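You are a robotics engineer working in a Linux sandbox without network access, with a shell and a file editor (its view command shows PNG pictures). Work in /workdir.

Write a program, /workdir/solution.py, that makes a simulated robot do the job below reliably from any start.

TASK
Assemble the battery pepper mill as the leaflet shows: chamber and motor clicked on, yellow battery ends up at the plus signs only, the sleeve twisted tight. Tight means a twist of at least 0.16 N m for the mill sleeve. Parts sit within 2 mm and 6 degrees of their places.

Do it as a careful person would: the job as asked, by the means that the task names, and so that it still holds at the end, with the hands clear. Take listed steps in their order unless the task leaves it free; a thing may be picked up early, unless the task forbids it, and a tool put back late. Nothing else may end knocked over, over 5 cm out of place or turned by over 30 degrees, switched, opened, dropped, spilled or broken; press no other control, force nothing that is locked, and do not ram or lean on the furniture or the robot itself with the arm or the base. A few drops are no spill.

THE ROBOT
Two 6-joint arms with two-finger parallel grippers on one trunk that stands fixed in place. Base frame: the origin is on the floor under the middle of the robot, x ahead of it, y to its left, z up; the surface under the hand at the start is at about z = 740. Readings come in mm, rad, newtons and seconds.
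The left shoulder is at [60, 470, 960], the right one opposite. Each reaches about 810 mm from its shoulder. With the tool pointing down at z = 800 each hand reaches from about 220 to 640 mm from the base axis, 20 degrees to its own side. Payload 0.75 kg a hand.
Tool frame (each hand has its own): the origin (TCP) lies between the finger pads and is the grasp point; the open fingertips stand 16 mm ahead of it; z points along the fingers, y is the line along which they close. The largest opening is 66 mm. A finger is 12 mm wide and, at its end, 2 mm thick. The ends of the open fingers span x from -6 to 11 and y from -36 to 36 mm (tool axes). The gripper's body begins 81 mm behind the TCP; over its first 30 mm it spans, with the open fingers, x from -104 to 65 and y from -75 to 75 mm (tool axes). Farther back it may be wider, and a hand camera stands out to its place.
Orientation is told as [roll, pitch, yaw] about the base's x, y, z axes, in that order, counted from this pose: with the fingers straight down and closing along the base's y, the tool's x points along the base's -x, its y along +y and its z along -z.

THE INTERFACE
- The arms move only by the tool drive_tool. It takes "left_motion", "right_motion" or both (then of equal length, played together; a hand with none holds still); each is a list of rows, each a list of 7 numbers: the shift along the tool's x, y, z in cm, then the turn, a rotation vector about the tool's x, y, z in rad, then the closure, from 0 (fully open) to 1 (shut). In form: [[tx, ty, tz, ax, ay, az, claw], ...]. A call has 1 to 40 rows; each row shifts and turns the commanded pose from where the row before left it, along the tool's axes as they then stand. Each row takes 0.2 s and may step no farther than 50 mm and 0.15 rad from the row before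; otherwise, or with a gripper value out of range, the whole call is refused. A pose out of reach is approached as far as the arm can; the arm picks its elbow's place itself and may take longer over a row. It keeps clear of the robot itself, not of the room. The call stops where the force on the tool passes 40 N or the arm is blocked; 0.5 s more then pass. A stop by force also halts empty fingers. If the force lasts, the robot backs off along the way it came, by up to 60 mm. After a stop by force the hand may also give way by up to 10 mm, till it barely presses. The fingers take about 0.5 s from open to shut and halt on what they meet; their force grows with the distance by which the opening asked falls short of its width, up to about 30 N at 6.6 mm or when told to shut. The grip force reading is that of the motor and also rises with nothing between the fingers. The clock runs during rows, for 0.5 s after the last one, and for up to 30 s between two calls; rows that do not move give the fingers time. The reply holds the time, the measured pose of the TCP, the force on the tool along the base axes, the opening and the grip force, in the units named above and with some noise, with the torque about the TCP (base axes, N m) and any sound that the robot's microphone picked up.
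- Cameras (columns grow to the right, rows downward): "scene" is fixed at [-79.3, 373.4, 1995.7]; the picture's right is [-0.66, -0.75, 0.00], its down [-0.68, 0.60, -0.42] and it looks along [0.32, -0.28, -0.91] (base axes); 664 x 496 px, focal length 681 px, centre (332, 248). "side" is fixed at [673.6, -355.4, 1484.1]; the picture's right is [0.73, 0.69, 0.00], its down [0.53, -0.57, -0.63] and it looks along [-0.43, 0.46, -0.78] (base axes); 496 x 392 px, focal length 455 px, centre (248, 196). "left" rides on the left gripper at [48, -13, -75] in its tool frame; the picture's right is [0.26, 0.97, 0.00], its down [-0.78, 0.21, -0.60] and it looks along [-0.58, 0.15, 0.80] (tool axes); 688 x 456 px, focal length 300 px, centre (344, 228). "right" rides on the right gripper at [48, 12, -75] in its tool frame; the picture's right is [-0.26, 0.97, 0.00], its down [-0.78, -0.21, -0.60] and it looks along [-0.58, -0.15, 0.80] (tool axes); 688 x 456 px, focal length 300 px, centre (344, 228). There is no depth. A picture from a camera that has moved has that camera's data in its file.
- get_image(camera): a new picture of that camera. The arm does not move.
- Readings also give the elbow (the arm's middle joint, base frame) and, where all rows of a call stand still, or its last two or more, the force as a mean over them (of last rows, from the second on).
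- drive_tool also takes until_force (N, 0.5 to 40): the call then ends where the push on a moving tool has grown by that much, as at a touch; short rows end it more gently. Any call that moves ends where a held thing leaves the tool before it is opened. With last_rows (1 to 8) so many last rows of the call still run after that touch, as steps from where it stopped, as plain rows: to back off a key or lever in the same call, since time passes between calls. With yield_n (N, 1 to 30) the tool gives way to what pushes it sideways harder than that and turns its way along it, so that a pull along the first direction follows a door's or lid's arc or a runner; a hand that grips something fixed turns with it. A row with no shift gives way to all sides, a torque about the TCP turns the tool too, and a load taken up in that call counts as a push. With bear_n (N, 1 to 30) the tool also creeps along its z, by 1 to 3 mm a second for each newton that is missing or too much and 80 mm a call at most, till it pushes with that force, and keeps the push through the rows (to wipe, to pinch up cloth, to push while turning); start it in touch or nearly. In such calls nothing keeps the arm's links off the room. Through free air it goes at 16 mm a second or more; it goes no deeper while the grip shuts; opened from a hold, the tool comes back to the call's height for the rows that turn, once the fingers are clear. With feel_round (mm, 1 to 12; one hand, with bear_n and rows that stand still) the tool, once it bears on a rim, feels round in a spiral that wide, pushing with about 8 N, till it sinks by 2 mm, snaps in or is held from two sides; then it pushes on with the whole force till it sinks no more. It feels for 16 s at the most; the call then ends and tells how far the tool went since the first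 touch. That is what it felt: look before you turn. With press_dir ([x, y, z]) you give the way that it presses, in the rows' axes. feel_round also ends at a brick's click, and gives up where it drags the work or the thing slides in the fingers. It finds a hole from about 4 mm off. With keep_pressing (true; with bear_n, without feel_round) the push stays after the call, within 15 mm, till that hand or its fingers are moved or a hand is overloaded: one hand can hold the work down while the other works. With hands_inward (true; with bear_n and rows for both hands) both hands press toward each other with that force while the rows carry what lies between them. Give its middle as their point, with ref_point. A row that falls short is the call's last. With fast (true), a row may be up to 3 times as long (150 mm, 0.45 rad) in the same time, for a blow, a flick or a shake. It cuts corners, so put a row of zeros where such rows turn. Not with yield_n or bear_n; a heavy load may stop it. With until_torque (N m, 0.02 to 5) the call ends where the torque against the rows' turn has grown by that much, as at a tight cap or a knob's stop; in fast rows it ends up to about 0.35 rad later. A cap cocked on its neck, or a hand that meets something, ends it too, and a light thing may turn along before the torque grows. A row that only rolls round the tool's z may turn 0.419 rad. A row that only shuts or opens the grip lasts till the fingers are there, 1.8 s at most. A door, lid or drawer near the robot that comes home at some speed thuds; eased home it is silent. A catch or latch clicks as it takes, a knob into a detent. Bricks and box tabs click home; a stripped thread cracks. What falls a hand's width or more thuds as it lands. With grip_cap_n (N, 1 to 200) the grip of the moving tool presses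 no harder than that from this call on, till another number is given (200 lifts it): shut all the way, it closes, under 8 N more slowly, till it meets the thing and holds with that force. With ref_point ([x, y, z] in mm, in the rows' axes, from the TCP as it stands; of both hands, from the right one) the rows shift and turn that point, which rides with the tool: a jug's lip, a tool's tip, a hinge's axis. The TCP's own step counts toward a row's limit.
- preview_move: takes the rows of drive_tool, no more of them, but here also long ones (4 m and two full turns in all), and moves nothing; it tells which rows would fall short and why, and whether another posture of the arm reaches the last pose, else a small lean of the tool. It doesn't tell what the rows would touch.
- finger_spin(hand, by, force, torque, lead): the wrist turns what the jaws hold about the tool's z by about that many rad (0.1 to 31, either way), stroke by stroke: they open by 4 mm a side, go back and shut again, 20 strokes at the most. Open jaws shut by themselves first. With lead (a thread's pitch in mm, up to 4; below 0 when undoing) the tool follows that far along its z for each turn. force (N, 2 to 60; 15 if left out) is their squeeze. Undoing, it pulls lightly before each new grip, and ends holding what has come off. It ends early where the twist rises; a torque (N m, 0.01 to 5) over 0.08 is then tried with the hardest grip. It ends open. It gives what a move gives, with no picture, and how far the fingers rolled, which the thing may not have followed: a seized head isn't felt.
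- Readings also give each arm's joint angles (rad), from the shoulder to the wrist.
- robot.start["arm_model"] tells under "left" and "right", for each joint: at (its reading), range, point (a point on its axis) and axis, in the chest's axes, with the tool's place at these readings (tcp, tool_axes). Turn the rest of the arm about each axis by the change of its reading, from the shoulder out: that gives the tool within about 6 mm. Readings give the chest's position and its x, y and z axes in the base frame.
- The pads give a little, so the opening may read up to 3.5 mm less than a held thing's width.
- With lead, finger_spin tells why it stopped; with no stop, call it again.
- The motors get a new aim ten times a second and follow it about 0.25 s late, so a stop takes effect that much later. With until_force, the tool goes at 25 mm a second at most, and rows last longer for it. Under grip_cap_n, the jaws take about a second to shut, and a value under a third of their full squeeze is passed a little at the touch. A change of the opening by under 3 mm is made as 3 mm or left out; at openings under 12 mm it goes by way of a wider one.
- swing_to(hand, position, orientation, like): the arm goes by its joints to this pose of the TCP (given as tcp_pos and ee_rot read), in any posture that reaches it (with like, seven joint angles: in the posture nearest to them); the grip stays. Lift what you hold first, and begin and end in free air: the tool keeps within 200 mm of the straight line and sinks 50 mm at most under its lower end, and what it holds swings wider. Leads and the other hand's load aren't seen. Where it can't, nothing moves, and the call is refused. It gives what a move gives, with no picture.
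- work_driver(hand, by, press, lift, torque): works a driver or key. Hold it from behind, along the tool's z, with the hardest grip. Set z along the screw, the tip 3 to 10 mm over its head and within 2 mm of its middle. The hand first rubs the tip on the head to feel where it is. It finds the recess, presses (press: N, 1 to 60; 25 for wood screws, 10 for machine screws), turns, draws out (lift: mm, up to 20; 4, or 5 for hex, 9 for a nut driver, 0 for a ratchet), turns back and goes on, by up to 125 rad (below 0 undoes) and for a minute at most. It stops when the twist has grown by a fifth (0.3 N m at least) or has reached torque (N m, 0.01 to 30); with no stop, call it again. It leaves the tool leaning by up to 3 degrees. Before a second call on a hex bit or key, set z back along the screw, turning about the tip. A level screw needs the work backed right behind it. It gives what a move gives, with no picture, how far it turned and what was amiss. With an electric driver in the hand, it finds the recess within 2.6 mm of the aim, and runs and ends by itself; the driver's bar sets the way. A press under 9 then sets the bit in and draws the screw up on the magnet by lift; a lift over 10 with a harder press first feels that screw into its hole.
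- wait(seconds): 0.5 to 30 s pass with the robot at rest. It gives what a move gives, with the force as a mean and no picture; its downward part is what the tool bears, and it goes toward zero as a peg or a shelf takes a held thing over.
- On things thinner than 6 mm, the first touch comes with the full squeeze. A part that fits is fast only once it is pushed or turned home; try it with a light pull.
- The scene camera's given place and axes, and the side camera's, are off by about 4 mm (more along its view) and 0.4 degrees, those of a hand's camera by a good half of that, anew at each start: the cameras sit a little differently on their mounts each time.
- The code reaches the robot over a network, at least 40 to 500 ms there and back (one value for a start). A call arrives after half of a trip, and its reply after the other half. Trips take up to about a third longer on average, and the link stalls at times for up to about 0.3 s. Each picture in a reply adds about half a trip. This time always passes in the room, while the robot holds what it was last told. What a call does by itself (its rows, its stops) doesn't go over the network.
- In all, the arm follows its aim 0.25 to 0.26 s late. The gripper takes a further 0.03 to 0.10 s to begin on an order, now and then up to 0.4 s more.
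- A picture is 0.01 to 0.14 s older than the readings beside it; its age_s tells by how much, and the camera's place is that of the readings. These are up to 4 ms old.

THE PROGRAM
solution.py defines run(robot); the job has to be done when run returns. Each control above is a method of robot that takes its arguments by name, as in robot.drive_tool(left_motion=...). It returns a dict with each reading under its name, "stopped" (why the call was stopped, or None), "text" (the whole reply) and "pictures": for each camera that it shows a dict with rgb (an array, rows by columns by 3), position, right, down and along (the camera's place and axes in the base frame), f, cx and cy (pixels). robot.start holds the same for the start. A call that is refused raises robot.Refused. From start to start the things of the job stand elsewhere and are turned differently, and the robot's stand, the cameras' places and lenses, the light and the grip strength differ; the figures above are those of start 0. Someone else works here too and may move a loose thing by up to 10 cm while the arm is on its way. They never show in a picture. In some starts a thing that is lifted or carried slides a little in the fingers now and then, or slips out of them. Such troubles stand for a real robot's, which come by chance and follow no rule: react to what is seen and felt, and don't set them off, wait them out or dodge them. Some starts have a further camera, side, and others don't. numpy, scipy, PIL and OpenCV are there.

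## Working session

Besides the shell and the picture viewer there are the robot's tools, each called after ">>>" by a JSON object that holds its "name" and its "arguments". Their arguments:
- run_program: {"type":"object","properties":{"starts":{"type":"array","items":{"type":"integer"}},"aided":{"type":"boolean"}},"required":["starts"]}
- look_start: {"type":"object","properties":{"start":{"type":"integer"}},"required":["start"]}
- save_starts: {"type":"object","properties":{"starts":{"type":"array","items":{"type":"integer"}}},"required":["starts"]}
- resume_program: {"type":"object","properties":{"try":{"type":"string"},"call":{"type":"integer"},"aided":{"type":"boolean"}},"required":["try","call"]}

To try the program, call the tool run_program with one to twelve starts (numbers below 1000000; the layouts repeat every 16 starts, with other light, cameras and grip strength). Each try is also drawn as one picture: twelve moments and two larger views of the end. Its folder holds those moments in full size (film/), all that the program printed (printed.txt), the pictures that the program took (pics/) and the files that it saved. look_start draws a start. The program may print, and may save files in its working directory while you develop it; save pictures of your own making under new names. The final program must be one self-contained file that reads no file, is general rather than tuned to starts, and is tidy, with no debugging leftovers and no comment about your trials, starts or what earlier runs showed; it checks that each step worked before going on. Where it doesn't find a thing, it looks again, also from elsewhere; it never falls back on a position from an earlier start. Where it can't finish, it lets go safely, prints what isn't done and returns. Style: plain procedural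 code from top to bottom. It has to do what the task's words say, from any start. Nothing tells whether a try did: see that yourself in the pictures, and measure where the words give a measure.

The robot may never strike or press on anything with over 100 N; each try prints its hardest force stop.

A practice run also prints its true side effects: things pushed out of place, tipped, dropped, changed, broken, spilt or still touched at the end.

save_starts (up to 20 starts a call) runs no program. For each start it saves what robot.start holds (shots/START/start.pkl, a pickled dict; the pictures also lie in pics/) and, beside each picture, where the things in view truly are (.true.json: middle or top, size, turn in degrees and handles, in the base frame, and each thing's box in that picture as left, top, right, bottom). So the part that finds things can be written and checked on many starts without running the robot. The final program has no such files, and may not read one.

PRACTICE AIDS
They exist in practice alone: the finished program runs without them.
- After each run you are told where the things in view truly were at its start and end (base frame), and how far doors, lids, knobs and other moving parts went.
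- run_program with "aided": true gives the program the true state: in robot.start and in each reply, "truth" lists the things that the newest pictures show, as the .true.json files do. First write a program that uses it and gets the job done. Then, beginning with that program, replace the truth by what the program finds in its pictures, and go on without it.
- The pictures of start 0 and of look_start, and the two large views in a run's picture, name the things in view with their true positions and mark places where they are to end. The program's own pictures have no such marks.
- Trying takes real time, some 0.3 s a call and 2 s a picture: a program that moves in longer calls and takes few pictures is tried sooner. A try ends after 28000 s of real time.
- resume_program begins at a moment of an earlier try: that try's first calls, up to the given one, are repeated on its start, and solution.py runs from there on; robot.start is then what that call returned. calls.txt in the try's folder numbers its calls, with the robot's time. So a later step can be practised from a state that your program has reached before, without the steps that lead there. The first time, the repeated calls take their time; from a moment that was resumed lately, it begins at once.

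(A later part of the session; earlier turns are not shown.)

```bash
cd /workdir && cat dev/src/l_place.py dev/src/n_search.py dev/src/o_main.py
```

```text
# ---------------------------------------------------------------- putting a part on the mill

SNAPPING = (CHAMBER, MOTOR)
MOST_CHECKS = 3
# The openings at which both fingertips meet the top of a part.
TIP_OPENING = {RING: 19, SHAFT: 0, CHAMBER: 46, MOTOR: 0, BATTERY: 0}


def pose_over(part, seat, height, like):
    """The tool's pose that has the held part this high over its seat."""
    rot = aligned(like, part.rot[:, 2], seat.rot[:, 2])
    return seat.pos + height * WORLD.mill[0].rot[:, 2] - rot @ part.pos, rot


def ends(seat):
    """The heights, in a part's own frame, of its lower and its upper end when it is on the mill."""
    return (0.0, seat.shape.height) if seat.rot[2, 2] > 0 else (seat.shape.height, 0.0)


def junction(seat, heights):
    """Points round a part's seat, at some heights over it."""
    base, radius = seat.pos + ends(seat)[0] * seat.rot[:, 2], max(seat.shape.radius, 13) + 1.5
    return np.concatenate([base + ring_points(radius, height, AZIMUTHS[::3]) for height in heights])


def settle(mill):
    """Stands the model of the mill upright on the table, as the fits would let it drift."""
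    foot, top = mill[0], middle(mill[-1])
    rot = aligned(np.eye(3), foot.rot[:, 2], UP)
    shift = np.r_[(top - rot @ top)[:2], WORLD.floor[cells(foot.pos)] - rot[2] @ foot.pos]
    recall(states(mill), rot, shift)


def measure(views, scale, *groups):
    """Fits the mill, and further groups of parts, to the same pictures. From scale 1 on it may have been pushed."""
    views, spread = [view for view in views if view], np.r_[ON_TABLE[:5], 0.04 if on_mill(MOTOR) else 0.001]
    settle(WORLD.mill)
    if scale >= 1 and not locate(WORLD.mill, views):
        WORLD.in_doubt = True
        raise Trouble('the mill is not where it was taken to be')
    if not refit([*groups, (WORLD.mill, spread * max(scale, 0.8))], views):
        raise Trouble('the pictures do not show the mill and its next part as they should be')


def line_up(hand):
    """Brings the held part to just over its opening, measuring with both hands' cameras. Gives the tool's axes."""
    part, helper, seat = ARM[hand].held, OTHER[hand], next_seat()
    value, q = seat_options(hand, part, seat, [part])
    best = choose(hand, value, q[1], f'bring the {part.shape.name} to the mill')
    like = forward(hand, q[0, best])[1]

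    def side_view(known):
        points = junction(next_seat(), [seat.clear + 1, seat.clear + 14])
        return look_at(helper, points, [known], [part], 120.0, q[:, best], steepest=0.7)

    measure([side_view(check_hold(hand)), steady_look(hand)], 1.5, ([part], IN_HAND * 1.5))
    if norm(next_seat().pos - seat.pos) > 12:
        raise Trouble('the mill has been moved')
    for height in (8, 6, 4):
        seat = next_seat()
        glide(hand, *pose_over(part, seat, seat.clear + height, like), part.pos + ends(seat)[0] * part.rot[:, 2], -UP)
        first = steady_look(helper)
        views = [first, side_view(first), look(hand)]
        before = world_pose(part)[0] - seat.pos
        measure(views, 0.7, ([part], IN_HAND * 0.7))
        print('DEV lined', [bool(v) for v in views], (world_pose(part)[0] - next_seat().pos - before).round(1), round(part.score, 2), round(group_score(WORLD.mill), 2))  # DEV
        if norm(world_pose(part)[0] - next_seat().pos - before) < 1.8:
            break
    return like


def yielding(hand, point):
    """The change of an arm's command that presses a point of the tool straight down with 1 N more."""
    pos, rot = tool_pose(hand)
    return -jacobian(hand, posture(hand), pos + rot @ point)[2] / STIFFNESS


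def clicked():
    return 'snap' in WORLD.sounds


def press(hand, point, most):
    """Presses straight down with a point of the tool, harder and harder until it snaps; then eases off."""
    arm, (pos, rot) = ARM[hand], tool_pose(hand)
    jac, way = jacobian(hand, posture(hand), pos + rot @ point), yielding(hand, point)
    lag, load = arm.command - arm.read, 0
    while load < most and not clicked():
        miss = pose_error(hand, pos, rot, point)[0]
        if miss[2] > 7 or arm.force[2] > 33:
            break
        drive(hand, [arm.command + 4 * way + np.linalg.solve(jac, np.r_[miss[:2], np.zeros(4)])], rest=2)
        load += 4
        print('DEV press', load, (-pose_error(hand, pos, rot, point)[0]).round(1), np.degrees(turn_vector(tool_pose(hand)[1] @ rot.T)).round(1), arm.force) if LOUD > 1 else 0  # DEV
    drive(hand, [arm.read + lag + 2 * way], rest=2)
    print('DEV eased', load, (-pose_error(hand, pos, rot, point)[0]).round(1), arm.force)  # DEV


def release_height(hand, seat, like):
    """How far over its seat the held part is let go: if it can drop into place, where the fingers are still clear."""
    part = ARM[hand].held
    for height in steps(seat.release, seat.entry - 3, 1) if part.shape in DROPPING else [seat.release]:
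        q = posture_near(hand, *pose_over(part, seat, height, like), posture(hand))
        if clearance(hand, q, WIDTH[part.shape] + 5)[0] > 2.5:
            break
    return height


def put_on(hand):
    """Lowers the held part into its place, clicks it on if it is of that kind, and lets go."""
    part, like = ARM[hand].held, line_up(hand)
    seat, snaps = next_seat(), part.shape in SNAPPING
    tip, goal = part.pos + ends(seat)[0] * part.rot[:, 2], release_height(hand, seat, like) - 2.0 * snaps
    WORLD.sounds = ''
    if part.shape is SLEEVE:
        glide(hand, *pose_over(part, seat, seat.entry + 1, like), tip, -UP)
    height = goal + glide(hand, *pose_over(part, seat, goal, like), tip, -UP)
    print('DEV height', round(height, 1), 'entry', seat.entry, 'goal', goal, ARM[hand].force)  # DEV
    if height > min(seat.entry - 2, seat.release + 6):
        raise Trouble(f'the {part.shape.name} stops {height:.0f} mm over its place')
    if snaps:
        press(hand, tip, 36)
    width = WIDTH[part.shape] + 5 if part.shape in DROPPING else opening_for(part.shape)
    let_go(hand, width, way_out(part, tool_pose(hand)[1]))
    part.pos, part.rot, part.checks = seat.pos, aligned(part.rot, UP, seat.rot[:, 2]), MOST_CHECKS


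def seen_on_mill(part, views):
    """Fits the next part to pictures, at or over its seat, and tells whether they show it there."""
    seat, spread = next_seat(), np.array([1, 1, 3, 0.02, 0.02, 0.02])
    twins = [new_part(part.shape, seat.pos + rise * UP, part.rot) for rise in steps(0, seat.entry, 9)]
    for twin in twins:
        fit_part(twin, views, spread[:3], spread[3:], others_than(part))
    best = max(twins, key=lambda twin: twin.score * twin.support ** 0.5)
    part.pos, part.rot = best.pos, best.rot
    print('DEV seated?', [(round(float(t.score), 2), int(t.support)) for t in twins], colour_at(part, 10.6, [16.6], 'red', views) if part.shape is RING else polarity(part, views) if part.shape is BATTERY else '')  # DEV
    if part.shape is RING and colour_at(part, 10.6, [16.6], 'red', views) > 0.5:
        return False
    if part.shape is BATTERY and polarity(part, views) < 0.1:
        return False
    return refit([([part], spread), (WORLD.mill, ON_TABLE)], views)


def push_home(part):
    """Presses a part that is in line down with the fingertips."""
    shape, upper = part.shape, ends(part)[1]
    grip = new_grip(shape, np.pi * (upper == 0), 0.0, upper, FINGERTIP)
    grip.pos[0] = 4 * (TIP_OPENING[shape] == 0)
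    hand = max(HANDS, key=lambda hand: table_options(hand, grip, part, WORLD.parts)[0].max())
    value, q = table_options(hand, grip, part, [part] + WORLD.mill)
    park(OTHER[hand])
    set_opening(hand, TIP_OPENING[shape])
    best = choose(hand, value, q[1], f'press the {shape.name}')
    side = look_at(OTHER[hand], skin_points(part), [], [part], 150.0, q[:2, best], steepest=0.7)
    if not refit([([part] + WORLD.mill, ON_TABLE)], [view for view in (side, steady_look(hand)) if view]):
        raise Trouble(f'the {shape.name} is not seen under the fingertips')
    rot = aligned(forward(hand, q[0, best])[1], UP, -UP)
    sunk = middle(part)[2] - middle(next_seat())[2] + 2
    if glide(hand, part.pos - rot @ grip.pos - sunk * UP, rot, FINGERTIP * UP, -UP) > 1:
        press(hand, FINGERTIP * UP, 40 if shape in SNAPPING else 8)
    shift_hand(hand, 40 * UP)


def add_part():
    """Puts the next part on the mill, or makes a move that prepares that."""
    seat = next_seat()
    loose = loose_parts(seat.shape)
    if len(loose) > 1:
        loose.sort(key=lambda part: (not part.hand, -best_way(takes(part, [part]), seat_options, seat, [part])[0]))
    hand = get_hold(loose[0], seat_options, seat)
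    if hand:
        put_on(hand)


def check_seat(part):
    """Counts a part as fitted once it is seen in its place, and presses it if it is not home.

    When its checks are used up, it counts as loose again, and so is taken off and put on anew.
    """
    shape, views = part.shape, []
    part.checks -= 1
    points = junction(next_seat(), SEATS[shape][2] + np.array([1, 14]) if shape.radius < 20 else [-20, 25])
    for hand in HANDS:
        views += filter(None, [look_at(hand, points, views, [part], 110 + 0.4 * shape.height,
                                       steepest=0.8 if shape is RING else 0.6)])
    settle(WORLD.mill + [part])
    if not locate(WORLD.mill + [part], views) or not seen_on_mill(part, views):
        lose(part)
    seat = next_seat()
    off, lean = middle(part) - middle(seat), angle_between(part.rot[:, 2], seat.rot[:, 2])
    print('DEV off seat', shape.name, off.round(1), np.degrees(lean).round(1), round(part.score, 2), part.support, WORLD.sounds)  # DEV
    if norm(off[:2]) > 2.5 or lean > 0.1 or off[2] > 1.6 or (shape in SNAPPING and part.checks and not clicked()):
        if part.checks and shape in TIP_OPENING:
            push_home(part)
        raise Trouble(f'the {shape.name} was not home: {norm(off):.1f} mm and {np.degrees(lean):.0f} degrees off')
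    part.pos, part.rot, part.checks = seat.pos, aligned(part.rot, UP, seat.rot[:, 2]), 0
    WORLD.mill.append(part)


def read_labels():
    """Finds out which wells are at the plus labels. Of each kind, the one farther from the batteries is filled first."""
    motor, views = on_mill(MOTOR), []
    top = motor.pos + np.concatenate([ring_points(23.5, height, AZIMUTHS[::3]) for height in (LABEL_FROM, 106)])
    for hand in HANDS:
        views += filter(None, [look_at(hand, top, views, [motor], 130.0, steepest=0.75)])
    if not turn_to_labels(motor, views, others_than(motor)):
        raise Trouble('the labels of the motor cannot be read')
    measure(views, 1.0)
    source = SHOULDER['left' if sum(part.pos[1] - motor.pos[1] for part in loose_parts(BATTERY)) > 0 else 'right']
    WORLD.wells = [well for kind in (PLUS_WELLS, MINUS_WELLS)
                   for well in sorted(kind, key=lambda well: (motor.rot @ WELLS[well]) @ (source - motor.pos))]


def set_up_foot():
    """Stands the foot where both hands can work on the mill, unless it stands at such a place."""
    foot, site = loose_parts(FOOT)[0], mill_site()
    print('DEV foot', foot.pos.round(), site.pos.round())  # DEV
    if site is not foot:
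        hand = get_hold(foot, table_options, site)
        if hand:
            put_down(hand, site)
        return
    park('right')
    examine('left', foot)
    if foot.rot[2, 2] > 0.995:
        WORLD.mill = [foot]


def may_roll(part):
    """Whether a part lies aslant, with one end on a board, so that a touch of the board can set it rolling."""
    return part.shape in (MOTOR, SLEEVE) and not part.hand and 0.09 < abs(part.rot[2, 2]) < 0.5


def secure(part):
    """Moves a part that may roll away to a level place, if it can be taken well."""
    value, hand, grip, place = stopover_toward(part, seat_options, seat_on(mill_site(part), part.shape))
    print('DEV secure', part.shape.name, value, hand, place and (middle(place), place.rot[:, 2]))  # DEV
    WORLD.securings += 1
    if value > 0.1:
        park(OTHER[hand])
        pick(hand, part, grip, examine(hand, part))
        put_down(hand, place)


# ---------------------------------------------------------------- searching the table

WANTED = [SLEEVE, FOOT, MOTOR, BATTERY, BATTERY, BATTERY, BATTERY, RING, CHAMBER, SHAFT]


def missing():
    """The shapes of the parts whose places are not known, the most telling ones first."""
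    shapes = list(WANTED)
    for part in WORLD.parts:
        shapes.remove(part.shape)
    return shapes


def survey():
    """Pictures of the table from both hands. Each further survey is taken from somewhat other places."""
    rng, views = np.random.default_rng(WORLD.surveys), []
    scatter = np.array([25, 25, 0, 10, 3, 10]) * (WORLD.surveys > 0)
    WORLD.surveys += 1
    for hand in HANDS:
        park(OTHER[hand])
        if not ARM[hand].held:
            set_opening(hand, FULL_OPENING)
        for pose in rng.normal(SURVEY, scatter):
            for rise in (0, 40, 80, 120):
                q = mirrored_posture(hand, pose + [0, 0, rise, 0, 0, 0])
                path = leeway(q) > 0.02 and clearance(hand, q, load=ARM[hand].held)[0] > 25 and plan_path(hand, q)
                if path:
                    take_path(hand, path)
                    views.append(steady_look(hand))
                    break
        park(hand)
    return views


def mill_views(views):
    return best_views(WORLD.mill[-1], views, others_than(*WORLD.mill), 5)


def find_mill(views, volume):
    """Fits the mill to a survey: where it was, or else wherever something as red as its foot stands.

    A mill that is not found and has nothing clicked on it yet is looked for as single parts.
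    """
    foot, before, best = WORLD.mill[0], states(WORLD.mill), (SURE, None)
    spots = [guess.pos for guess in colour_guesses(FOOT, volume, 8) if abs(guess.rot[2, 2]) > 0.9]
    for shift in [np.zeros(3)] + [(spot - foot.pos) * [1, 1, 0] for spot in spots]:
        recall(before, shift=shift)
        if locate(WORLD.mill, mill_views(views), NEARBY[:1]):
            best = max(best, (group_score(WORLD.mill), states(WORLD.mill)), key=lambda tried: tried[0])
    recall(best[1] or before)
    if not best[1]:
        if on_mill(CHAMBER):
            raise Trouble('the mill is not to be seen standing on the table')
        WORLD.parts, WORLD.mill = others_than(*WORLD.mill), []


def find_part(shape, views, volume):
    """A missing part: on the mill if it is the next one and is seen there, else the best match on the table."""
    if WORLD.mill and shape is ORDER[len(WORLD.mill)] and (shape is not BATTERY or WORLD.wells):
        part = next_seat()
        if seen_on_mill(part, mill_views(views)) and part.score > SURE + 0.05:
            part.checks = MOST_CHECKS
            return part
    found = candidates(shape, volume, views, WORLD.parts)
    for part in found:
        part.worth -= 0.15 * sum(decoy.shape is shape and norm(middle(decoy) - middle(part)) < 12
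                                 for decoy in WORLD.decoys)
    print('DEV found', shape.name, [(middle(p).round().tolist(), round(float(p.worth), 2)) for p in found[:2]])  # DEV
    return max((part for part in found if part.worth > 0.33), key=lambda part: part.worth, default=None)


def search():
    """Looks over the table, checks that the known parts are in their places, and finds the others."""
    views = survey()
    if not WORLD.calibrated:
        if not calibrate(views):
            for hand in HANDS:
                set_calibration(hand, np.zeros(30))
            raise Trouble('the pictures do not agree well enough to calibrate the arms')
        WORLD.calibrated = True
        find_stands(views)
        find_boards(views)
        find_edge(views)
    find_parts(views)
    find_clutter(views)
    WORLD.in_doubt = bool(missing()) and WORLD.surveys < 2
    if missing():
        raise Trouble('not to be seen: ' + ', '.join(shape.name for shape in missing()))


def find_parts(views):
    fine, coarse = (colour_volume(views, AREA_LOW, AREA_HIGH, voxel) for voxel in (3.5, 7))

    def account_for(part):
        take_out(fine, part)
        take_out(coarse, part)
        note_cradle(part)

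    for part in others_than(*WORLD.mill):
        if not part.hand:
            if locate([part], best_views(part, views, others_than(part), 5), NEARBY[:1]) and part.score > SURE + 0.05:
                account_for(part)
            else:
                WORLD.parts.remove(part)
    if WORLD.mill:
        find_mill(views, coarse)
    for part in WORLD.mill:
        account_for(part)
    for shape in missing():
        part = find_part(shape, views, coarse if shape in (FOOT, MOTOR, SLEEVE) else fine)
        if part:
            WORLD.parts.append(part)
            account_for(part)


# ---------------------------------------------------------------- the job

MOST_STEPS, MOST_TROUBLES = 80, 10


def left_to_do():
    todo = [f'put on the {shape.name}' for shape in ORDER[max(len(WORLD.mill), 1):]]
    return todo + ['twist the sleeve tight'] * (not WORLD.tight) + ['click the motor on again'] * WORLD.motor_loose


def next_step():
    unchecked, to_fit = [part for part in WORLD.parts if part.checks], ORDER[len(WORLD.mill):]
    held = [arm.held for arm in ARM.values() if arm.held]
    aslant = [part for part in WORLD.parts if may_roll(part) and part.shape not in to_fit[:1]]
    if any(part.slipping or part.shape not in to_fit[:1] or WORLD.troubles % 4 == 3 for part in held):
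        set_down_all()
    elif WORLD.in_doubt or (to_fit and to_fit[0] in missing()):
        search()
    elif aslant and not held and WORLD.securings < 3:
        secure(aslant[WORLD.securings % len(aslant)])
    elif not WORLD.mill:
        set_up_foot()
    elif unchecked:
        check_seat(unchecked[0])
    elif on_mill(MOTOR) and not WORLD.wells:
        read_labels()
    elif to_fit:
        add_part()
    else:
        tighten()


def clear_hands():
    """Gets both hands into free air. A part that has left the fingers counts as lost."""
    for hand in (HOLDER, TURNER):
        arm = ARM[hand]
        pause()
        if arm.held and not holds(hand, arm.held.shape):
            WORLD.parts.remove(arm.held)
            arm.held, WORLD.in_doubt = None, True
        if not arm.held and arm.claw == 1:
            drive(hand, [arm.read - SAG])
            set_opening(hand, min(arm.width + 24, FULL_OPENING))
        withdraw(hand)
        if arm.adrift:
            park(hand)
            anchor(hand)


def set_down_all():
    for hand in HANDS:
        place = ARM[hand].held and stopover(ARM[hand].held, lambda place: 1.0)[3]
        if place and not attempt(lambda: put_down(hand, place)):
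            clear_hands()
        if ARM[hand].held:
            lower_blindly(hand)


def attempt(action):
    """Carries out an action and tells whether it worked; if not, it prints why."""
    try:
        action()
        return True
    except (Trouble, WORLD.robot.Refused, ValueError) as trouble:
        print(traceback.format_exc()) if not isinstance(trouble, Trouble) else 0; TRACE.clear()  # DEV
        print(f'{WORLD.reply["t"]:.0f} s: {trouble}')
        return False


def run(robot):
    start_arms(robot)
    WORLD.parts, WORLD.mill, WORLD.wells, WORLD.decoys = [], [], [], []
    WORLD.stands, WORLD.clutter, WORLD.posts = [], [], []
    WORLD.surveys = WORLD.securings = WORLD.detours = WORLD.twists = WORLD.troubles = 0
    WORLD.calibrated, WORLD.in_doubt, WORLD.tight, WORLD.motor_loose = False, True, False, False
    WORLD.floor = np.full(grid_points(AREA_LOW, AREA_HIGH, CELL, [TABLE]).shape[:2], TABLE)
    WORLD.edge, WORLD.rng = AREA_LOW[0], np.random.default_rng(0)
    work()


def work():
    for _ in range(MOST_STEPS):
        todo = left_to_do()
        if not todo or WORLD.troubles > MOST_TROUBLES:
            break
        if not attempt(next_step):
            WORLD.troubles += 1
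            attempt(clear_hands)
        if len(left_to_do()) < len(todo):
            WORLD.troubles = WORLD.detours = 0
        step_done()  # DEV
    for action in (set_down_all, clear_hands, lambda: park(HOLDER), lambda: park(TURNER)):
        attempt(action)
    print('Not done: ' + ', '.join(left_to_do()) if left_to_do() else 'The mill is assembled and twisted tight.')
```

```bash
cd /workdir && ls runs/041_start220 runs/041_start220/film | head -80; grep -n "" runs/041_start220/log.txt | cut -c1-420 | sed -n 1,140p | tail -90
```

```text
runs/041_start220:
calls.txt
ck_1.pkl
ck_10.pkl
ck_11.pkl
ck_12.pkl
ck_13.pkl
ck_14.pkl
ck_15.pkl
ck_16.pkl
ck_17.pkl
ck_18.pkl
ck_19.pkl
ck_2.pkl
ck_20.pkl
ck_21.pkl
ck_22.pkl
ck_23.pkl
ck_24.pkl
ck_3.pkl
ck_4.pkl
ck_5.pkl
ck_6.pkl
ck_7.pkl
ck_8.pkl
ck_9.pkl
film
film.png
fits.pkl
log.txt
pics
printed.txt
solution.py
views.pkl

runs/041_start220/film:
00_0s.png
01_32s.png
02_70s.png
03_92s.png
04_167s.png
05_234s.png
06_329s.png
07_459s.png
08_638s.png
09_745s.png
10_874s.png
11_980s.png
51:DEV fit [('chamber', 0.48, 1169)] [[-0.1, 0.1, 0.0, -1.0, 0.2, 0.0]] [ 0.   0.1  0.1  0.1  0.1  0.1 -0.   0.  -0.1  0.1 -0.1  0.   0.   0. ]
52:DEV found chamber [([408.0, 185.0, 774.0], 0.67), ([267.0, -394.0, 764.0], 0.34)]
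53:DEV fit [('burr shaft', 0.49, 259)] [[1.5, 0.9, -0.5, 0.1, -0.0, -1.8]] [-0.1 -0.   0.   0.1  0.   0. ]
54:DEV fit [('burr shaft', 0.48, 259)] [[0.1, 0.1, -0.2, -0.0, -0.5, -0.2]] [-0.1 -0.   0.   0.1  0.   0. ]
55:DEV fit [('burr shaft', 0.24, 248)] [[-2.5, -2.4, -2.3, 0.2, 0.4, -4.2]] [ 0.   0.1  0.   0.  -0.   0. ]
56:DEV fit [('burr shaft', 0.48, 259)] [[6.4, -0.2, 0.1, -0.0, -0.1, -0.1]] [-0.1 -0.   0.   0.1  0.   0. ]
57:DEV fit [('burr shaft', 0.48, 259)] [[-6.2, 0.4, -0.4, -0.0, -0.5, -0.3]] [-0.   0.   0.   0.1  0.  -0. ]
58:DEV fit [('burr shaft', 0.24, 264)] [[4.1, 0.1, -0.8, -0.2, -1.4, 1.4]] [-0.  0. -0.  0. -0.  0.]
59:DEV fit [('burr shaft', 0.2, 235)] [[3.5, 0.1, 0.0, 0.0, 1.5, 1.2]] [-0. -0. -0.  0.  0.  0.]
60:DEV found burr shaft [([274.0, 334.0, 747.0], 0.57)]
61:CHECKPOINT 1 call 84 t 132.4
62:=== mill 0 [] cpu 42 MB 448
63:DEV foot [408.  29. 741.] [315.  60. 740.]
64:DEV fit [('foot', 0.56, 474)] [[0.3, 0.3, -0.1, -0.2, 0.2, 0.0]] [-0.5  0. ]
65:DEV fit [('foot', 0.56, 475)] [[-0.0, -0.0, -0.0, -0.1, 0.1, 0.0]] [-0.5 -0. ]
66:DEV fit [('foot', 0.31, 469)] [[-9.5, 2.5, -1.6, -0.3, 0.2, 0.0]] [ 0.1 -0. ]
67:DEV fit [('foot', 0.57, 476)] [[-4.0, -2.2, 1.3, -0.1, -0.0, -0.0]] [-0.7  0.1]
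68:DEV fit [('foot', 0.37, 473)] [[-4.6, -10.6, -1.2, 0.1, 0.2, 0.0]] [ 0.2 -0. ]
69:DEV fit [('foot', 0.56, 474)] [[-2.1, -1.2, 0.9, -0.2, 0.1, 0.0]] [-0.6  0.1]
70:DEV fit [('foot', 0.16, 489)] [[2.4, -4.1, -0.1, -0.1, 0.1, 0.0]] [-0.  0.]
71:DEV fit [('foot', 0.39, 477)] [[3.8, -7.7, 0.3, -0.0, -0.1, -0.0]] [-0.4  0.1]
72:DEV fit [('foot', 0.38, 478)] [[12.9, 0.2, 0.4, -0.0, 0.1, 0.0]] [-0.3  0. ]
73:DEV fit [('foot', 0.56, 474)] [[1.4, 0.0, -0.5, -0.1, 0.1, 0.0]] [-0.4 -0. ]
74:DEV fit [('foot', 0.17, 475)] [[-1.6, 5.9, -0.3, -0.2, 0.0, -0.0]] [0.1 0.1]
75:DEV fit [('foot', 0.55, 477)] [[8.8, 6.3, 0.2, 0.1, 0.0, 0.0]] [-0.4  0. ]
76:DEV fit [('foot', 0.18, 473)] [[-3.8, 4.3, -0.1, 0.0, -0.1, -0.0]] [-0. -0.]
77:DEV fit [('foot', 0.56, 475)] [[-2.9, 8.1, 0.0, -0.1, 0.2, 0.0]] [-0.5 -0. ]
78:DEV locate foot 1 2 0.56 0.57 0.56 0.39 0.56 0.55 0.56 best 0.56 [ 0.3  0.3 -0.1] 0.4
79:DEV fit [('foot', 0.57, 478)] [[-0.0, -0.0, 0.0, -0.2, 0.5, 0.0]] [-0.4  0. ]
80:DEV fit [('foot', 0.57, 476)] [[0.0, -0.0, 0.5, -0.0, 0.0, 0.0]] [-0.5 -0. ]
81:DEV fit [('foot', 0.33, 293)] [[-0.5, 1.1, -3.0, -1.2, -2.1, -0.0]] [ 0.1 -0.6]
82:DEV fit [('foot', 0.25, 296)] [[-0.2, -0.2, -1.3, 0.0, -0.0, 0.0]] [-0.   0.1]
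83:DEV examine foot [(0.57, 478, 1), (0.57, 476, 0), (0.33, 293, 178), (0.25, 296, 180)] [ 0. -0. -0.] [408.5  28.8 761. ]
84:DEV plan foot 0.97 left (15, 5) 143.8
85:DEV fit [('foot', 0.58, 259)] [[-0.0, -0.4, -0.5, -0.1, -0.4, 0.0]] []
86:DEV fit [('foot', 0.59, 259)] [[0.1, -0.0, -0.1, -0.0, -0.1, 0.0]] []
87:DEV fit [('foot', 0.19, 253)] [[-5.8, -4.8, 0.4, -0.2, 0.0, 0.0]] []
88:DEV fit [('foot', 0.51, 258)] [[-7.6, 4.2, -1.2, 0.2, 0.4, -0.0]] []
89:DEV fit [('foot', 0.13, 258)] [[-3.0, -5.1, -0.1, -0.1, -0.0, -0.0]] []
90:DEV fit [('foot', 0.58, 260)] [[-4.0, -7.4, -0.5, 0.0, -0.3, -0.0]] []
91:DEV fit [('foot', 0.18, 257)] [[0.2, -8.2, -0.3, 0.1, -0.0, 0.0]] []
92:DEV fit [('foot', 0.57, 259)] [[6.7, -4.2, -0.2, -0.1, -0.3, -0.0]] []
93:DEV fit [('foot', 0.17, 257)] [[5.0, 0.1, -0.3, -0.1, 0.1, -0.0]] []
94:DEV fit [('foot', 0.19, 256)] [[1.0, -0.5, -0.2, -0.1, 0.0, 0.0]] []
95:DEV fit [('foot', 0.19, 257)] [[3.0, 9.8, 0.0, 0.1, -0.1, 0.0]] []
96:DEV fit [('foot', 0.58, 259)] [[3.9, 2.0, -0.5, -0.1, -0.2, -0.0]] []
97:DEV fit [('foot', 0.22, 255)] [[-0.2, 8.0, 0.2, -0.2, -0.0, 0.0]] []
98:DEV fit [('foot', 0.58, 259)] [[-6.9, 3.7, -0.7, 0.0, -0.3, 0.0]] []
99:DEV locate foot 1 1 0.59 0.51 0.58 0.57 0.19 0.58 0.58 best 0.59 [ 0.1 -0.4 -0.7] 0.5
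100:DEV fit [('foot', 0.58, 732)] [[-0.1, 0.1, 0.3, -0.0, 0.0, -0.0]] [-0.2  0.1  0.3  0.7]
101:DEV glide 60.2(2.4,0.0|-7) 55.3(1.0,0.0|5) 46.0(1.5,0.0|5) 37.7(1.5,0.0|6) 28.7(1.4,0.0|7) 20.7(0.6,0.0|6) 15.0(0.3,0.0|6) 10.4(1.2,0.0|6) 7.3(0.6,0.0|5) 5.2(0.4,0.0|6) 3.6(0.8,0.0|6) 1.8(0.1,0.0|7) 0.9(0.4,0.0|6) -0.5(0.7,0.0|6)
102:DEV centre c-0.1,0.7 c-0.1,0.2
103:DEV closed foot 50.0 31.6
104:DEV fit [('foot', 0.45, 235)] [[-0.4, 0.0, -0.1, 0.0, 0.1, -0.0]] []
105:DEV fit [('foot', 0.45, 236)] [[0.0, -0.0, -0.0, -0.0, 0.0, 0.0]] []
106:DEV fit [('foot', 0.42, 234)] [[-0.7, 0.1, 0.7, 0.2, -12.6, -0.1]] []
107:DEV fit [('foot', 0.45, 235)] [[0.4, -0.1, -0.2, -0.2, -2.2, 0.1]] []
108:DEV fit [('foot', 0.28, 237)] [[-0.1, -0.4, -0.4, 0.1, 9.2, -0.0]] []
109:DEV fit [('foot', 0.46, 235)] [[-0.3, 0.4, -0.3, -0.1, 5.9, 0.0]] []
110:DEV fit [('foot', 0.13, 225)] [[-2.2, 0.0, -2.9, 0.2, -0.8, -0.2]] []
111:DEV fit [('foot', 0.12, 224)] [[-0.1, 0.0, 0.0, 0.0, 0.1, -0.0]] []
112:DEV fit [('foot', 0.18, 235)] [[-0.5, 0.0, -1.5, 0.2, 4.6, 0.0]] []
113:DEV fit [('foot', 0.2, 233)] [[0.1, 0.0, -0.1, 0.2, -0.7, 0.0]] []
114:DEV fit [('foot', 0.19, 121)] [[-3.4, -0.0, 4.6, 0.1, 8.6, -0.2]] []
115:DEV fit [('foot', 0.18, 118)] [[-0.2, -0.0, 0.3, 0.0, 1.2, -0.1]] []
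116:DEV fit [('foot', 0.16, 194)] [[-1.5, 0.0, -1.6, 0.3, 2.8, 0.1]] []
117:DEV fit [('foot', 0.17, 192)] [[0.5, -0.2, 5.9, -0.5, 0.8, -0.2]] []
118:DEV fit [('foot', 0.18, 113)] [[-0.5, -0.3, 3.4, -0.1, -1.8, 0.2]] []
119:DEV fit [('foot', 0.17, 157)] [[-0.1, -0.1, 0.2, -0.1, 0.7, 0.2]] []
120:DEV fit [('foot', 0.22, 225)] [[-1.2, 0.0, -3.0, -0.0, -2.8, -0.0]] []
121:DEV fit [('foot', 0.23, 225)] [[0.4, -0.1, -0.3, -0.2, -0.1, -0.2]] []
122:DEV fit [('foot', 0.13, 156)] [[4.1, 0.1, 5.3, -0.0, 1.1, -0.2]] []
123:DEV fit [('foot', 0.15, 154)] [[-2.7, 0.1, 2.7, -0.0, 3.2, -0.1]] []
124:DEV fit [('foot', 0.15, 242)] [[-2.7, -0.1, 3.9, -0.1, 8.0, -0.2]] []
125:DEV fit [('foot', 0.18, 232)] [[-1.2, -0.4, -6.7, -0.2, 0.5, -0.3]] []
126:DEV fit [('foot', 0.14, 133)] [[2.9, 0.3, 6.2, -0.1, 5.3, -0.2]] []
127:DEV fit [('foot', 0.13, 136)] [[-0.1, 0.1, 0.2, -0.1, 0.2, -0.3]] []
128:DEV fit [('foot', 0.12, 238)] [[3.2, 0.2, 4.9, -0.1, 8.4, -0.1]] []
129:DEV fit [('foot', 0.14, 262)] [[0.1, 0.0, -1.4, -0.4, 5.1, -0.7]] []
130:DEV fit [('foot', 0.23, 240)] [[0.6, -0.1, 4.6, 0.5, 3.0, -0.2]] []
131:DEV fit [('foot', 0.41, 234)] [[1.2, 0.1, 5.1, -0.3, -0.7, 0.1]] []
132:DEV fit [('foot', 0.16, 236)] [[1.1, 0.1, 4.8, -0.1, -1.6, 0.1]] []
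133:DEV fit [('foot', 0.19, 238)] [[0.6, 0.2, 0.2, 0.7, -5.0, -0.3]] []
134:DEV fit [('foot', 0.25, 242)] [[-2.1, 0.2, 4.9, -0.5, 10.2, 0.1]] []
135:DEV fit [('foot', 0.44, 237)] [[1.7, -0.1, 4.4, 0.4, 5.0, -0.1]] []
136:DEV fit [('foot', 0.17, 160)] [[-0.8, 0.1, -4.3, 0.3, -0.6, -0.3]] []
137:DEV fit [('foot', 0.17, 160)] [[0.0, 0.0, -0.1, 0.1, -0.2, -0.1]] []
138:DEV fit [('foot', 0.15, 189)] [[-1.0, -0.2, 6.9, -0.1, 0.8, -0.0]] []
139:DEV fit [('foot', 0.19, 231)] [[-2.2, 0.1, 1.5, -0.0, 2.6, -0.0]] []
140:DEV fit [('foot', 0.13, 123)] [[1.4, -0.2, 3.3, 0.1, -4.2, -0.1]] []
```

```bash
cd /workdir && cat dev/src/j_grip.py dev/src/z_dev.py dev/load.py
```

```text
# ---------------------------------------------------------------- the mill

# The parts in the order of the leaflet.
ORDER = [FOOT, RING, SHAFT, CHAMBER, MOTOR, BATTERY, BATTERY, BATTERY, BATTERY, SLEEVE]
# For each part: the height of its lower end over the foot's, and the heights over that at which it first
# has to be in line, at which it meets its opening, and to which it has to come while it is held.
SEATS = {RING: (25, 16, 16, 11), SHAFT: (25, 16, 16, 0), CHAMBER: (34.2, 49, 7, 0), MOTOR: (72, 11, 7, 0),
         BATTERY: (141, 39, 36, 30), SLEEVE: (86, 113, 91, 0)}
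THREAD_LENGTH = 3.0


def on_mill(shape):
    return next((part for part in WORLD.mill if part.shape is shape), None)


def seat_on(foot, shape, well=None):
    """Where a part belongs over the foot. The batteries for the minus wells go in upside down."""
    height, clear, entry, release = SEATS[shape]
    seat = new_part(shape, foot.pos + height * foot.rot[:, 2], foot.rot)
    if shape is BATTERY:
        seat.pos += on_mill(MOTOR).rot @ (WELLS[well] * [1, 1, 0])
        seat = seat if well in PLUS_WELLS else flipped(seat)
    seat.clear, seat.hover, seat.entry, seat.release = clear, clear + 25, entry, release
    return seat


def next_seat():
    count, shape = len(WORLD.mill), ORDER[len(WORLD.mill)]
    return seat_on(WORLD.mill[0], shape, WORLD.wells[count - ORDER.index(BATTERY)] if shape is BATTERY else None)


# ---------------------------------------------------------------- choosing a grip

WIDTH = {FOOT: 52, RING: 26, SHAFT: 11, CHAMBER: 52, MOTOR: 45.6, BATTERY: 14, SLEEVE: 52}
# For each part: the heights at which it may be held, the best one first, and how far ahead of the TCP
# that point may then lie.
GRIPS = {FOOT: ((21,), (5,)), RING: ((14.5,), (11.5,)), SHAFT: ((35.5,), (11, 14)), CHAMBER: ((35,), (5,)),
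         MOTOR: ((50, 65, 80, 95, 25), (4, 10)), BATTERY: ((25.2, 28.2, 22.2, 38, 12), (12.3, 13.8)),
         SLEEVE: ((85, 105, 65, 118, 25), (4, 10))}
# These parts drop into place by themselves once their ends are in. For each: the least and an ample gap
# between the fingers and the mill.
DROPPING = {RING: (-2, 2), BATTERY: (0, 3)}
AZIMUTHS = np.radians(np.arange(0, 360, 10))


def opening_for(shape):
    return min(WIDTH[shape] + 24, FULL_OPENING)


def new_grip(shape, lean, roll, height, reach):
    """A way to hold a part, as its pose in the tool frame. At lean 0 the fingers come from over its top."""
    rot = tool_axes(0.0, np.pi / 2 - lean, roll)
    grip = new_part(shape, [0, 0, reach] - height * rot[2], rot.T)
    grip.reach = reach
    return grip


def grips(shape):
    """All ways to hold a part, each with how well it is liked. A big part should not point at the hand's camera."""
    heights, reaches = GRIPS[shape]
    for lean, roll, height, reach in itertools.product(np.radians(steps(0, 180, 15)), (0, np.pi), heights, reaches):
        grip = new_grip(shape, lean, roll, height, reach)
        grip.pos[0] += PAD_MIDDLE
        skin = grip.pos + shape.skin @ grip.rot.T
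        in_the_way = shape.height > 100 and abs(grip.rot[:, 2] @ unit(camera_mount('left')[0] * [1, 0, 1])) > 0.9
        if min(solid_distance(solid, skin).min() for solid in BODY) > 8 and (lean > 0 or roll == 0):
            balance = 1 / (1 + ((height - heights[0]) / 35) ** 2)
            yield (1 - 0.1 * lean) * balance * 0.5 ** (in_the_way + reaches.index(reach)), grip


def stand_off(grip):
    """How far the hand has to draw back for its fingertips to be well clear of the part."""
    skin = grip.pos + grip.shape.skin @ grip.rot.T
    return FINGERTIP - skin[np.abs(skin[:, 0]) < 20, 2].min(initial=grip.reach) + 24


def way_out(grip, rot):
    """The shift that takes open fingers clear of a part that they have put on the mill."""
    return 40 * UP if grip.shape is BATTERY else -stand_off(grip) * rot[..., 2]


def tool_poses(grip, pos, rot):
    """Poses of the tool that go with a grip and the part's pose, turned all round the part's axis."""
    axes = rot @ about(2, AZIMUTHS) @ grip.rot.T
    return pos - axes @ grip.pos, axes


def ease(hand, pos, rot, shifts):
    """How comfortably (up to 1) the arm takes tool poses and these shifts from them, and the postures."""
    q = np.array([inverse(hand, pos + shift, rot) for shift in [0] + shifts])
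    comfort = np.minimum(ramp(leeway(q), 0.03, 0.3), ramp(q[..., 2], 0.45, 1.0)).min(axis=0)
    return np.where(np.abs(q - q[0]).max(axis=(0, 2)) < 0.9, comfort, 0), q


def roominess(hand, postures, limits, width, ignore):
    """From 0 to 1: how the gaps round an arm in some postures compare with the least and the ample ones."""
    gaps = [clearance(hand, q, width, ignore=ignore, other=parked(OTHER[hand])) for q in postures]
    return np.sqrt(np.minimum.reduce([ramp(gap, *limit) for gap, limit in zip(gaps, limits)]))


def table_options(hand, grip, place, ignore, least=0.0):
    """For each azimuth: how good a grip is to take a part from a place, or to set it down there (0: no good).

    Also gives the postures at the place, drawn back from it, and lifted.
    """
    pos, rot = tool_poses(grip, place.pos + 2 * UP * bool(grip.hand), upright_to(place.rot[:, 2]))
    value, q = ease(hand, pos, rot, [-stand_off(grip) * rot[..., 2], 40 * UP])
    value *= ramp(-rot[:, 2, 2], 0, 0.4) * (1 - ramp(np.abs(rot[:, 2, 1]), 0.1, 0.7))
    good = value > least
    value[~good] = 0
    if good.any():
        value[good] *= roominess(hand, [q[0, good], q[:2, good].mean(axis=0), q[1, good]],
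                                 [(-0.5, 8), (3, 10), (8, 18)], opening_for(grip.shape), ignore)
        if grip.shape is BATTERY:
            value[good] *= roominess(hand, [q[0, good]], [(0.5, 1.5)], WIDTH[BATTERY], ignore)
    return value, q


def seat_options(hand, grip, seat, ignore, least=0.0):
    """For each azimuth: how good a grip is to bring a part to its seat.

    Also gives the postures at the seat, hovering over it, and drawn away from it.
    """
    pos, rot = tool_poses(grip, seat.pos + seat.release * UP, seat.rot)
    value, q = ease(hand, pos, rot, [(seat.hover - seat.release) * UP, way_out(grip, rot)])
    good = value > least
    value[~good] = 0
    if good.any():
        tightest = DROPPING.get(grip.shape, (-1.5 if grip.hand else 0.5, 6))
        value[good] *= roominess(hand, q[:, good], [tightest, (8, 18), (5, 15)], WIDTH[grip.shape] + 5, ignore)
    return value, q


def ways_for(options, place, ignore):
    """The ways to hold a part at a place, the best first: (value, hand, grip)."""
    ways = [(liking * options(hand, grip, place, ignore)[0].max(), hand, grip)
            for liking, grip in grips(place.shape) for hand in HANDS]
    ways = [(value * (1 - whim), hand, grip) for (value, hand, grip), whim in zip(ways, whims(len(ways))) if value > 0]
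    return sorted(ways, key=lambda way: -way[0])


def takes(part, ignore):
    return [(1.0, part.hand, part)] if part.hand else ways_for(table_options, part, ignore)


def best_way(ways, options, goal, ignore, least=0.0):
    """Of some ways to hold a part, the best one that also serves at a goal: (value, hand, grip)."""
    best = (least, None, None)
    for value, hand, grip in ways:
        if value > best[0]:
            value *= options(hand, grip, goal, ignore, best[0] / value)[0].max()
            best = max(best, (value, hand, grip), key=lambda way: way[0])
    return best


def choose(hand, value, q, task):
    """The best of the options that the arm can get to; it goes there. Gives the option's index."""
    worth = value * (1 - whims(len(value))) - np.nan_to_num(sweep(q, posture(hand))) / 20000
    for i in np.argsort(-np.where(value > 0, worth, -9))[:4]:
        path = plan_path(hand, q[i]) if value[i] > 0 else None
        if path:
            take_path(hand, path)
            return i
    raise Trouble(f'the {hand} hand finds no way to {task}')


# ---------------------------------------------------------------- room on the table

def room_at(points, ignore):
    """The level distance from some points to the nearest thing that stands or lies on the table."""
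    things = [part.pos + part.shape.skin @ part.rot.T for part in WORLD.parts if part not in ignore and not part.hand]
    things = np.concatenate(things + [post.corners for post in WORLD.posts] + [np.zeros((1, 3))])
    room = norm(points[..., None, :2] - things[:, :2]).min(axis=-1)
    return np.minimum.reduce([room] + [solid_distance(solid, points) for solid in WORLD.stands + WORLD.clutter])


def level_room(points):
    """The distance from some points to the nearest edge of a board."""
    edges = ndimage.maximum_filter(WORLD.floor, 3) != ndimage.minimum_filter(WORLD.floor, 3)
    return CELL * ndimage.distance_transform_edt(~edges)[cells(points)]


def floor_spots(low, high, step):
    spots = grid_points(low, high, step, [0.0]).reshape(-1, 3)
    spots[:, 2] = WORLD.floor[cells(spots)]
    return spots


def table_places(part, hands):
    """Free, level places within the reach of some hands to set a part down at, standing or lying."""
    shape, spots = part.shape, floor_spots((260, -225), (490, 400), 15.0)
    worth = np.minimum(room_at(spots, [part]), 110) + np.minimum(level_room(spots), 15 + shape.height / 2)
    worth -= 0.15 * norm(spots[:, :2] - [360, 80])
    worth -= 2 * (np.min([norm(spots - SHOULDER[hand]) for hand in hands], axis=0) - 640).clip(min=0)
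    worth -= (170 - norm(spots - mill_site(part).pos)).clip(min=0) + 2 * (WORLD.edge + 100 - spots[:, 0]).clip(min=0)
    for _ in range(6):
        spot = spots[worth.argmax()]
        worth[norm(spots - spot) < 70] = -np.inf
        for axis in [UP] * (shape is not BATTERY) + list(heading(AZIMUTHS[::3], 0 * AZIMUTHS[::3]).T):
            place = new_part(shape, spot + resting_height(shape, axis) * UP - axis * shape.height / 2, upright_to(axis))
            skin = place.pos + shape.skin @ place.rot.T
            if room_at(skin, [part]).min() > 25 and level_room(skin).min() > 6 and skin[:, 0].min() > WORLD.edge + 30:
                yield place


def stopover(part, onward):
    """The best way to take a part to a place on the table: (value, hand, grip, place).

    Onward is a function that tells how good a place is for going on from there.
    """
    ways, best = takes(part, [part]), (0.0, None, None, None)
    for place in table_places(part, {way[1] for way in ways}) if ways else ():
        value, hand, grip = best_way(ways, table_options, place, [part], best[0])
        if hand:
            best = max(best, (min(value, onward(place)), hand, grip, place), key=lambda way: way[0])
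            if best[0] > min(0.7 * ways[0][0], 0.3):
                break
    return best


def stopover_toward(part, options, goal):
    """The best stopover for a part that is then to be taken on to a goal."""
    arrivals = ways_for(options, goal, [part])
    return stopover(part, lambda place: best_way(arrivals, table_options, place, [part])[0])


TURNER, HOLDER = 'left', 'right'
TURNING_GRIP = new_grip(SLEEVE, 0.0, 0.0, 105, 4)
HOLDING_GRIPS = [new_grip(MOTOR, np.radians(lean), 0.0, 3, 5) for lean in (80, 75, 70)]


def mill_worth(spots, ignore):
    """From 0 to 1: how good some spots are for the mill to stand at, for both arms' reach and for room."""
    value = np.ones(len(spots))
    for hand, grip in ((TURNER, TURNING_GRIP), (HOLDER, HOLDING_GRIPS[1])):
        pos, rot = tool_poses(grip, spots[:, None] + SEATS[grip.shape][0] * UP, np.eye(3))
        rot = np.tile(rot, (len(spots), 1, 1))
        comfort = ease(hand, pos.reshape(-1, 3), rot, [-stand_off(grip) * rot[..., 2]])[0]
        value = np.minimum(value, comfort.reshape(len(spots), -1).max(axis=1))
    for part in WORLD.parts:
        if part.shape in (MOTOR, BATTERY, SLEEVE) and part not in ignore and not part.hand:
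            value *= 0.2 + 0.8 * ramp(norm(spots - middle(part)), 80, 100 if part.shape is MOTOR else 125)
            for end in middle(part) + np.outer([-80, 80], part.rot[:, 2]) if part.shape is BATTERY else ():
                value *= 0.2 + 0.8 * ramp(norm(spots - end), 55, 80)
    value *= ramp(norm(spots[:, :2] - [340, 100]), 500, 0) * ramp(spots[:, 0], 230, 300)
    value *= ramp(spots[:, 0] - WORLD.edge, 30, 55)
    return value * ramp(room_at(spots, ignore), 32, 65) * ramp(level_room(spots), 25, 36)


def mill_site(*ignore):
    """The foot, if it stands well where it is, or else the best place for it."""
    if WORLD.mill:
        return WORLD.mill[0]
    feet, spots = loose_parts(FOOT), floor_spots((285, 20), (450, 200), 10.0)
    worth = mill_worth(spots, [*feet, *ignore])
    for foot in feet:
        if foot.rot[2, 2] > 0.995 and not foot.hand:
            if mill_worth(foot.pos[None], [foot, *ignore])[0] >= min(0.5, 0.7 * worth.max()):
                return foot
    return new_part(FOOT, spots[worth.argmax()], np.eye(3))


# ---------------------------------------------------------------- dev helpers
import pickle, time, base64, zlib
np.set_printoptions(precision=2, suppress=True, linewidth=200)
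import builtins, traceback
def print(*a, **k):
    with open('log.txt', 'a') as f: builtins.print(*a, file=f)
class Spy:
    def __init__(self, robot, n=0):
        self.robot = robot; self.start = robot.start; self.Refused = robot.Refused; self.n = n; self.truth = robot.start.get('truth')
    def __getattr__(self, name):
        def call(**kw):
            r = getattr(self.robot, name)(**kw); self.n += 1
            if name == 'get_image' and r.get('truth'): self.truth = r['truth']
            if name != 'get_image':
                std = ('stops so far', 't:', 'left_', 'right_', 'chest', 'left joints', 'right joints', 'truth')
                extra = [l for l in r['text'].split('\n') if not l.startswith(std)]
                if extra: print('   #%d %s %s: %s' % (self.n, name, {k: v for k, v in kw.items() if 'motion' not in k}, ' | '.join(extra)[:600]))
            return r
        return call
VIEWS = []
def slim(v):
    return Record(**{k: x for k, x in vars(v).items() if k in ('camera','f','centre','pos','rot','given_pos','given_rot','reads','widths','hands','tag','n')}, layers={})
def checkpoint(name):
    w = {k: v for k, v in vars(WORLD).items() if k not in ('robot', 'reply', 'views')}
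    dump('ck_' + name, (WORLD.robot.n, ARM, w)); print('CHECKPOINT', name, 'call', WORLD.robot.n, 't', WORLD.reply['t'])
def restore(robot, blob):
    n, arms, w = undump(zlib.decompress(base64.b64decode(blob)))
    ARM.update(arms); vars(WORLD).update(w); [vars(WORLD).setdefault(k,v) for k,v in (('detours',0),('securings',3),('edge',185.),('clutter',[]))]; [vars(p).setdefault('slipping',False) for p in WORLD.parts]; WORLD.robot = Spy(robot, n); WORLD.sounds = ''
    take_readings(robot.start if 't' in robot.start else WORLD.robot.wait(seconds=0.5))
_look = look
def look(camera):
    v = _look(camera); v.n = WORLD.robot.n; v.index = len(VIEWS); VIEWS.append(slim(v)); return v
def dump_views(name='views'):
    dump(name, (ARM, VIEWS))

class Pk(pickle.Pickler):
    def persistent_id(self,o):
        if o is Record: return 'Record'
        if isinstance(o,Record) and hasattr(o,'field'): return 'S'+o.name
class Unpk(pickle.Unpickler):
    def persistent_load(self,k):
        return Record if k=='Record' else {s.name:s for s in (FOOT,RING,SHAFT,CHAMBER,MOTOR,BATTERY,SLEEVE)}[k[1:]]
    def find_class(self,m,n):
        return Record if n=='SimpleNamespace' else super().find_class(m,n)
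def dump(name,obj):
    with open(name+'.pkl','wb') as f: Pk(f).dump(obj)
def undump(f):
    import io
    return Unpk(open(f,'rb') if isinstance(f,str) else io.BytesIO(f)).load()
LOUD=True
TRACE=[]
def rel(tag):
    if WORLD.robot.truth:
        T={t['name']:t for t in WORLD.robot.truth}
        if 'motor unit' not in T or 'mill sleeve' not in T: look(HOLDER); T={t['name']:t for t in WORLD.robot.truth}
        print('DEV rel',tag,[(k[-6:],T[k]['yaw'],T[k]['centre'][2]) for k in ('pepper chamber','motor unit','mill sleeve') if k in T], (T['motor unit']['yaw']-T['mill sleeve']['yaw'])%360 if 'motor unit' in T and 'mill sleeve' in T else None)

def rel_step():
    if not WORLD.robot.truth: return ''
    look(HOLDER); T={t['name']:t for t in WORLD.robot.truth}
    try: return '(%d,%d,%.0f)'%((T['motor unit']['yaw']-T['mill sleeve']['yaw'])%360,T['motor unit']['yaw'],ARM[TURNER].force[2])
    except KeyError: return '(?)'
import glob,sys,json
sys.path.insert(0,'dev')
for _f in sorted(glob.glob('dev/src/[a-z]_*.py')): exec(compile(open(_f).read(),_f,'exec'))
from mosaic import mosaic
print=builtins.print; LOUD=False
import os
class Lazy(Record):
    @property
    def rgb(self):
        if '_rgb' not in vars(self): self._rgb=np.ascontiguousarray(cv2.imread(self.file)[...,::-1])
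        return self._rgb
def pic_file(run,v):
    return pic_list(run)[v.index]
import functools
@functools.lru_cache(None)
def pic_list(run):
    return [f for f in sorted(glob.glob(run+'/pics/*.png'),key=lambda f:int(os.path.basename(f).split('_')[0])) if '/000_' not in f]
def views_from_pics(run,first=0,last=1e9):
    V=[]
    calls=[int(l.split()[0]) for l in open(run+'/calls.txt') if 'get_image' in l]
    for f,n in zip(pic_list(run),calls):
        h=f[:-4].split('_')[-1]
        if h not in HANDS or not first<n<=last: continue
        d=json.load(open(f[:-4]+'.json')); R=turn(turn_vector(np.array([d['right'],d['down'],d['along']]).T)); P=np.array(d['position'])
        place,axes=camera_mount(h); rot=R@axes.T; cal=ARM[h].calibration; set_calibration(h,np.zeros(30)); lo,hi=JOINT_LOW.copy(),JOINT_HIGH.copy(); JOINT_LOW[:]=-9; JOINT_HIGH[:]=9
        q=inverse(h,P-rot@place,rot); o=parked(OTHER[h]); JOINT_LOW[:]=lo; JOINT_HIGH[:]=hi; set_calibration(h,cal)
        v=Lazy(camera=h,file=f,f=d['f'],layers={},centre=np.array([d['cx'],d['cy']])-.5,given_pos=P,given_rot=R,reads={h:q,OTHER[h]:o},widths={h:66. for h in HANDS},n=n,index=len(V)); place_view(v); V.append(v)
    return V
def load_views(f):
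    a,V=undump(f); ARM.update(a); [set_calibration(h,np.r_[x.offset,np.zeros(18),x.mount]) for h,x in a.items() if not hasattr(x,'base')]; V=[v for v in V if v.camera in HANDS]
    for i,v in enumerate(V):
        v.layers={}; v.index=i
        if not hasattr(v,'rgb'): v.__class__=Lazy; v.file=pic_file(os.path.dirname(f),v); place_view(v)
        if not hasattr(v,'hands'): v.hands={v.camera:(v.tool_pos,v.tool_rot,v.width)}; v.reads={v.camera:v.read}; v.widths={v.camera:v.width}
    return V
def overlay(v,parts,focus=None,n=420,zoom=1.5,g=0.75,size=None):
    focus=focus or parts[0]; p,R=world_pose(focus,v); c,d=project(v,p+R[:,2]*focus.shape.height/2)
    r=(size or zoom*np.hypot(focus.shape.radius,focus.shape.height/2))/max(d,50)*v.f
    M=np.array([[2*r/n,0,c[0]-r],[0,2*r/n,c[1]-r]])
    im=cv2.warpAffine(v.rgb[...,::-1],M,(n,n),flags=cv2.INTER_CUBIC|cv2.WARP_INVERSE_MAP)
    im=np.clip((im/255.)**g*270,0,255).astype(np.uint8)
    for part in parts:
        p,R=world_pose(part,v); P,W,N=model_edges(part.shape,(v.pos-p)@R,max(d,50)/v.f*r/20)[:3]; P=P@R.T+p; Q=P+0.6*N@R.T
        k=~behind_grippers(v,Q)
        for o in parts: k&=~behind_part(o,v,Q)
        for x in (project(v,P[k])[0]-c+r)*n/(2*r):
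            if np.abs(x).max()<3000: cv2.circle(im,(int(x[0]*8),int(x[1]*8)),8,(255,255,0) if part is focus else (255,0,255),-1,cv2.LINE_AA,3)
    return im
RUNS={int(f.split('start')[-1])%16:f for f in glob.glob('runs/006_start*')+glob.glob('runs/009_start*')}
def load_survey(s):
    V=load_views(RUNS[s]+'/views.pkl')
    n,a,w=undump('dev/cal/%d.pkl'%s); ARM.update(a); vars(WORLD).update(w); [place_view(v) for v in V]
    for v in V: v.hands={v.camera:v.hands[v.camera]}
    return V
def truth(s):
    out={}
    for f in glob.glob('shots/%d/pics/*.true.json'%s):
        d=json.load(open(f)); d=d if isinstance(d,list) else d.get('things',d)
        for t in d:
            k=[k for k in ('foot','ring','shaft','chamber','motor','sleeve','leaflet') if t['name'].endswith(k) or t['name']==k+' unit'] or (['battery'] if t['name']=='battery' else [])
            m=t.get('centre')
            if k and all(norm(np.array(m)-x)>2 for x in out.get(k[0],[])): out.setdefault(k[0],[]).append(np.array(m,float))
    return out
SHAPES={s.name:s for s in (FOOT,RING,SHAFT,CHAMBER,MOTOR,BATTERY,SLEEVE)}

def true_things(s):
    out=[]
    for f in glob.glob('shots/%d/pics/*.true.json'%s):
        for t in json.load(open(f))['things']:
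            if 'centre' in t and all(t['name']!=o['name'] or norm(np.array(t['centre'])-o['centre'])>2 for o in out): out.append(t)
    return out
NAMES={'mill foot':FOOT,'burr ring':RING,'burr shaft':SHAFT,'pepper chamber':CHAMBER,'motor unit':MOTOR,'battery':BATTERY,'mill sleeve':SLEEVE}
def true_parts(s):
    out=[]
    for t in true_things(s):
        if t['name'] in NAMES:
            sh=NAMES[t['name']]; ax=heading(np.radians(t['yaw']+90),np.radians(90-t['tilt']))
            out.append(new_part(sh,np.array(t['centre'])-ax*sh.height/2,upright_to(ax))); out[-1].true=np.array(t['centre']); out[-1].t=t
    return out
def load_ck(f):
    n,a,w=undump(f); ARM.update(a); vars(WORLD).update(w); vars(WORLD).setdefault('clutter',[]); WORLD.reply={'t':0}
```

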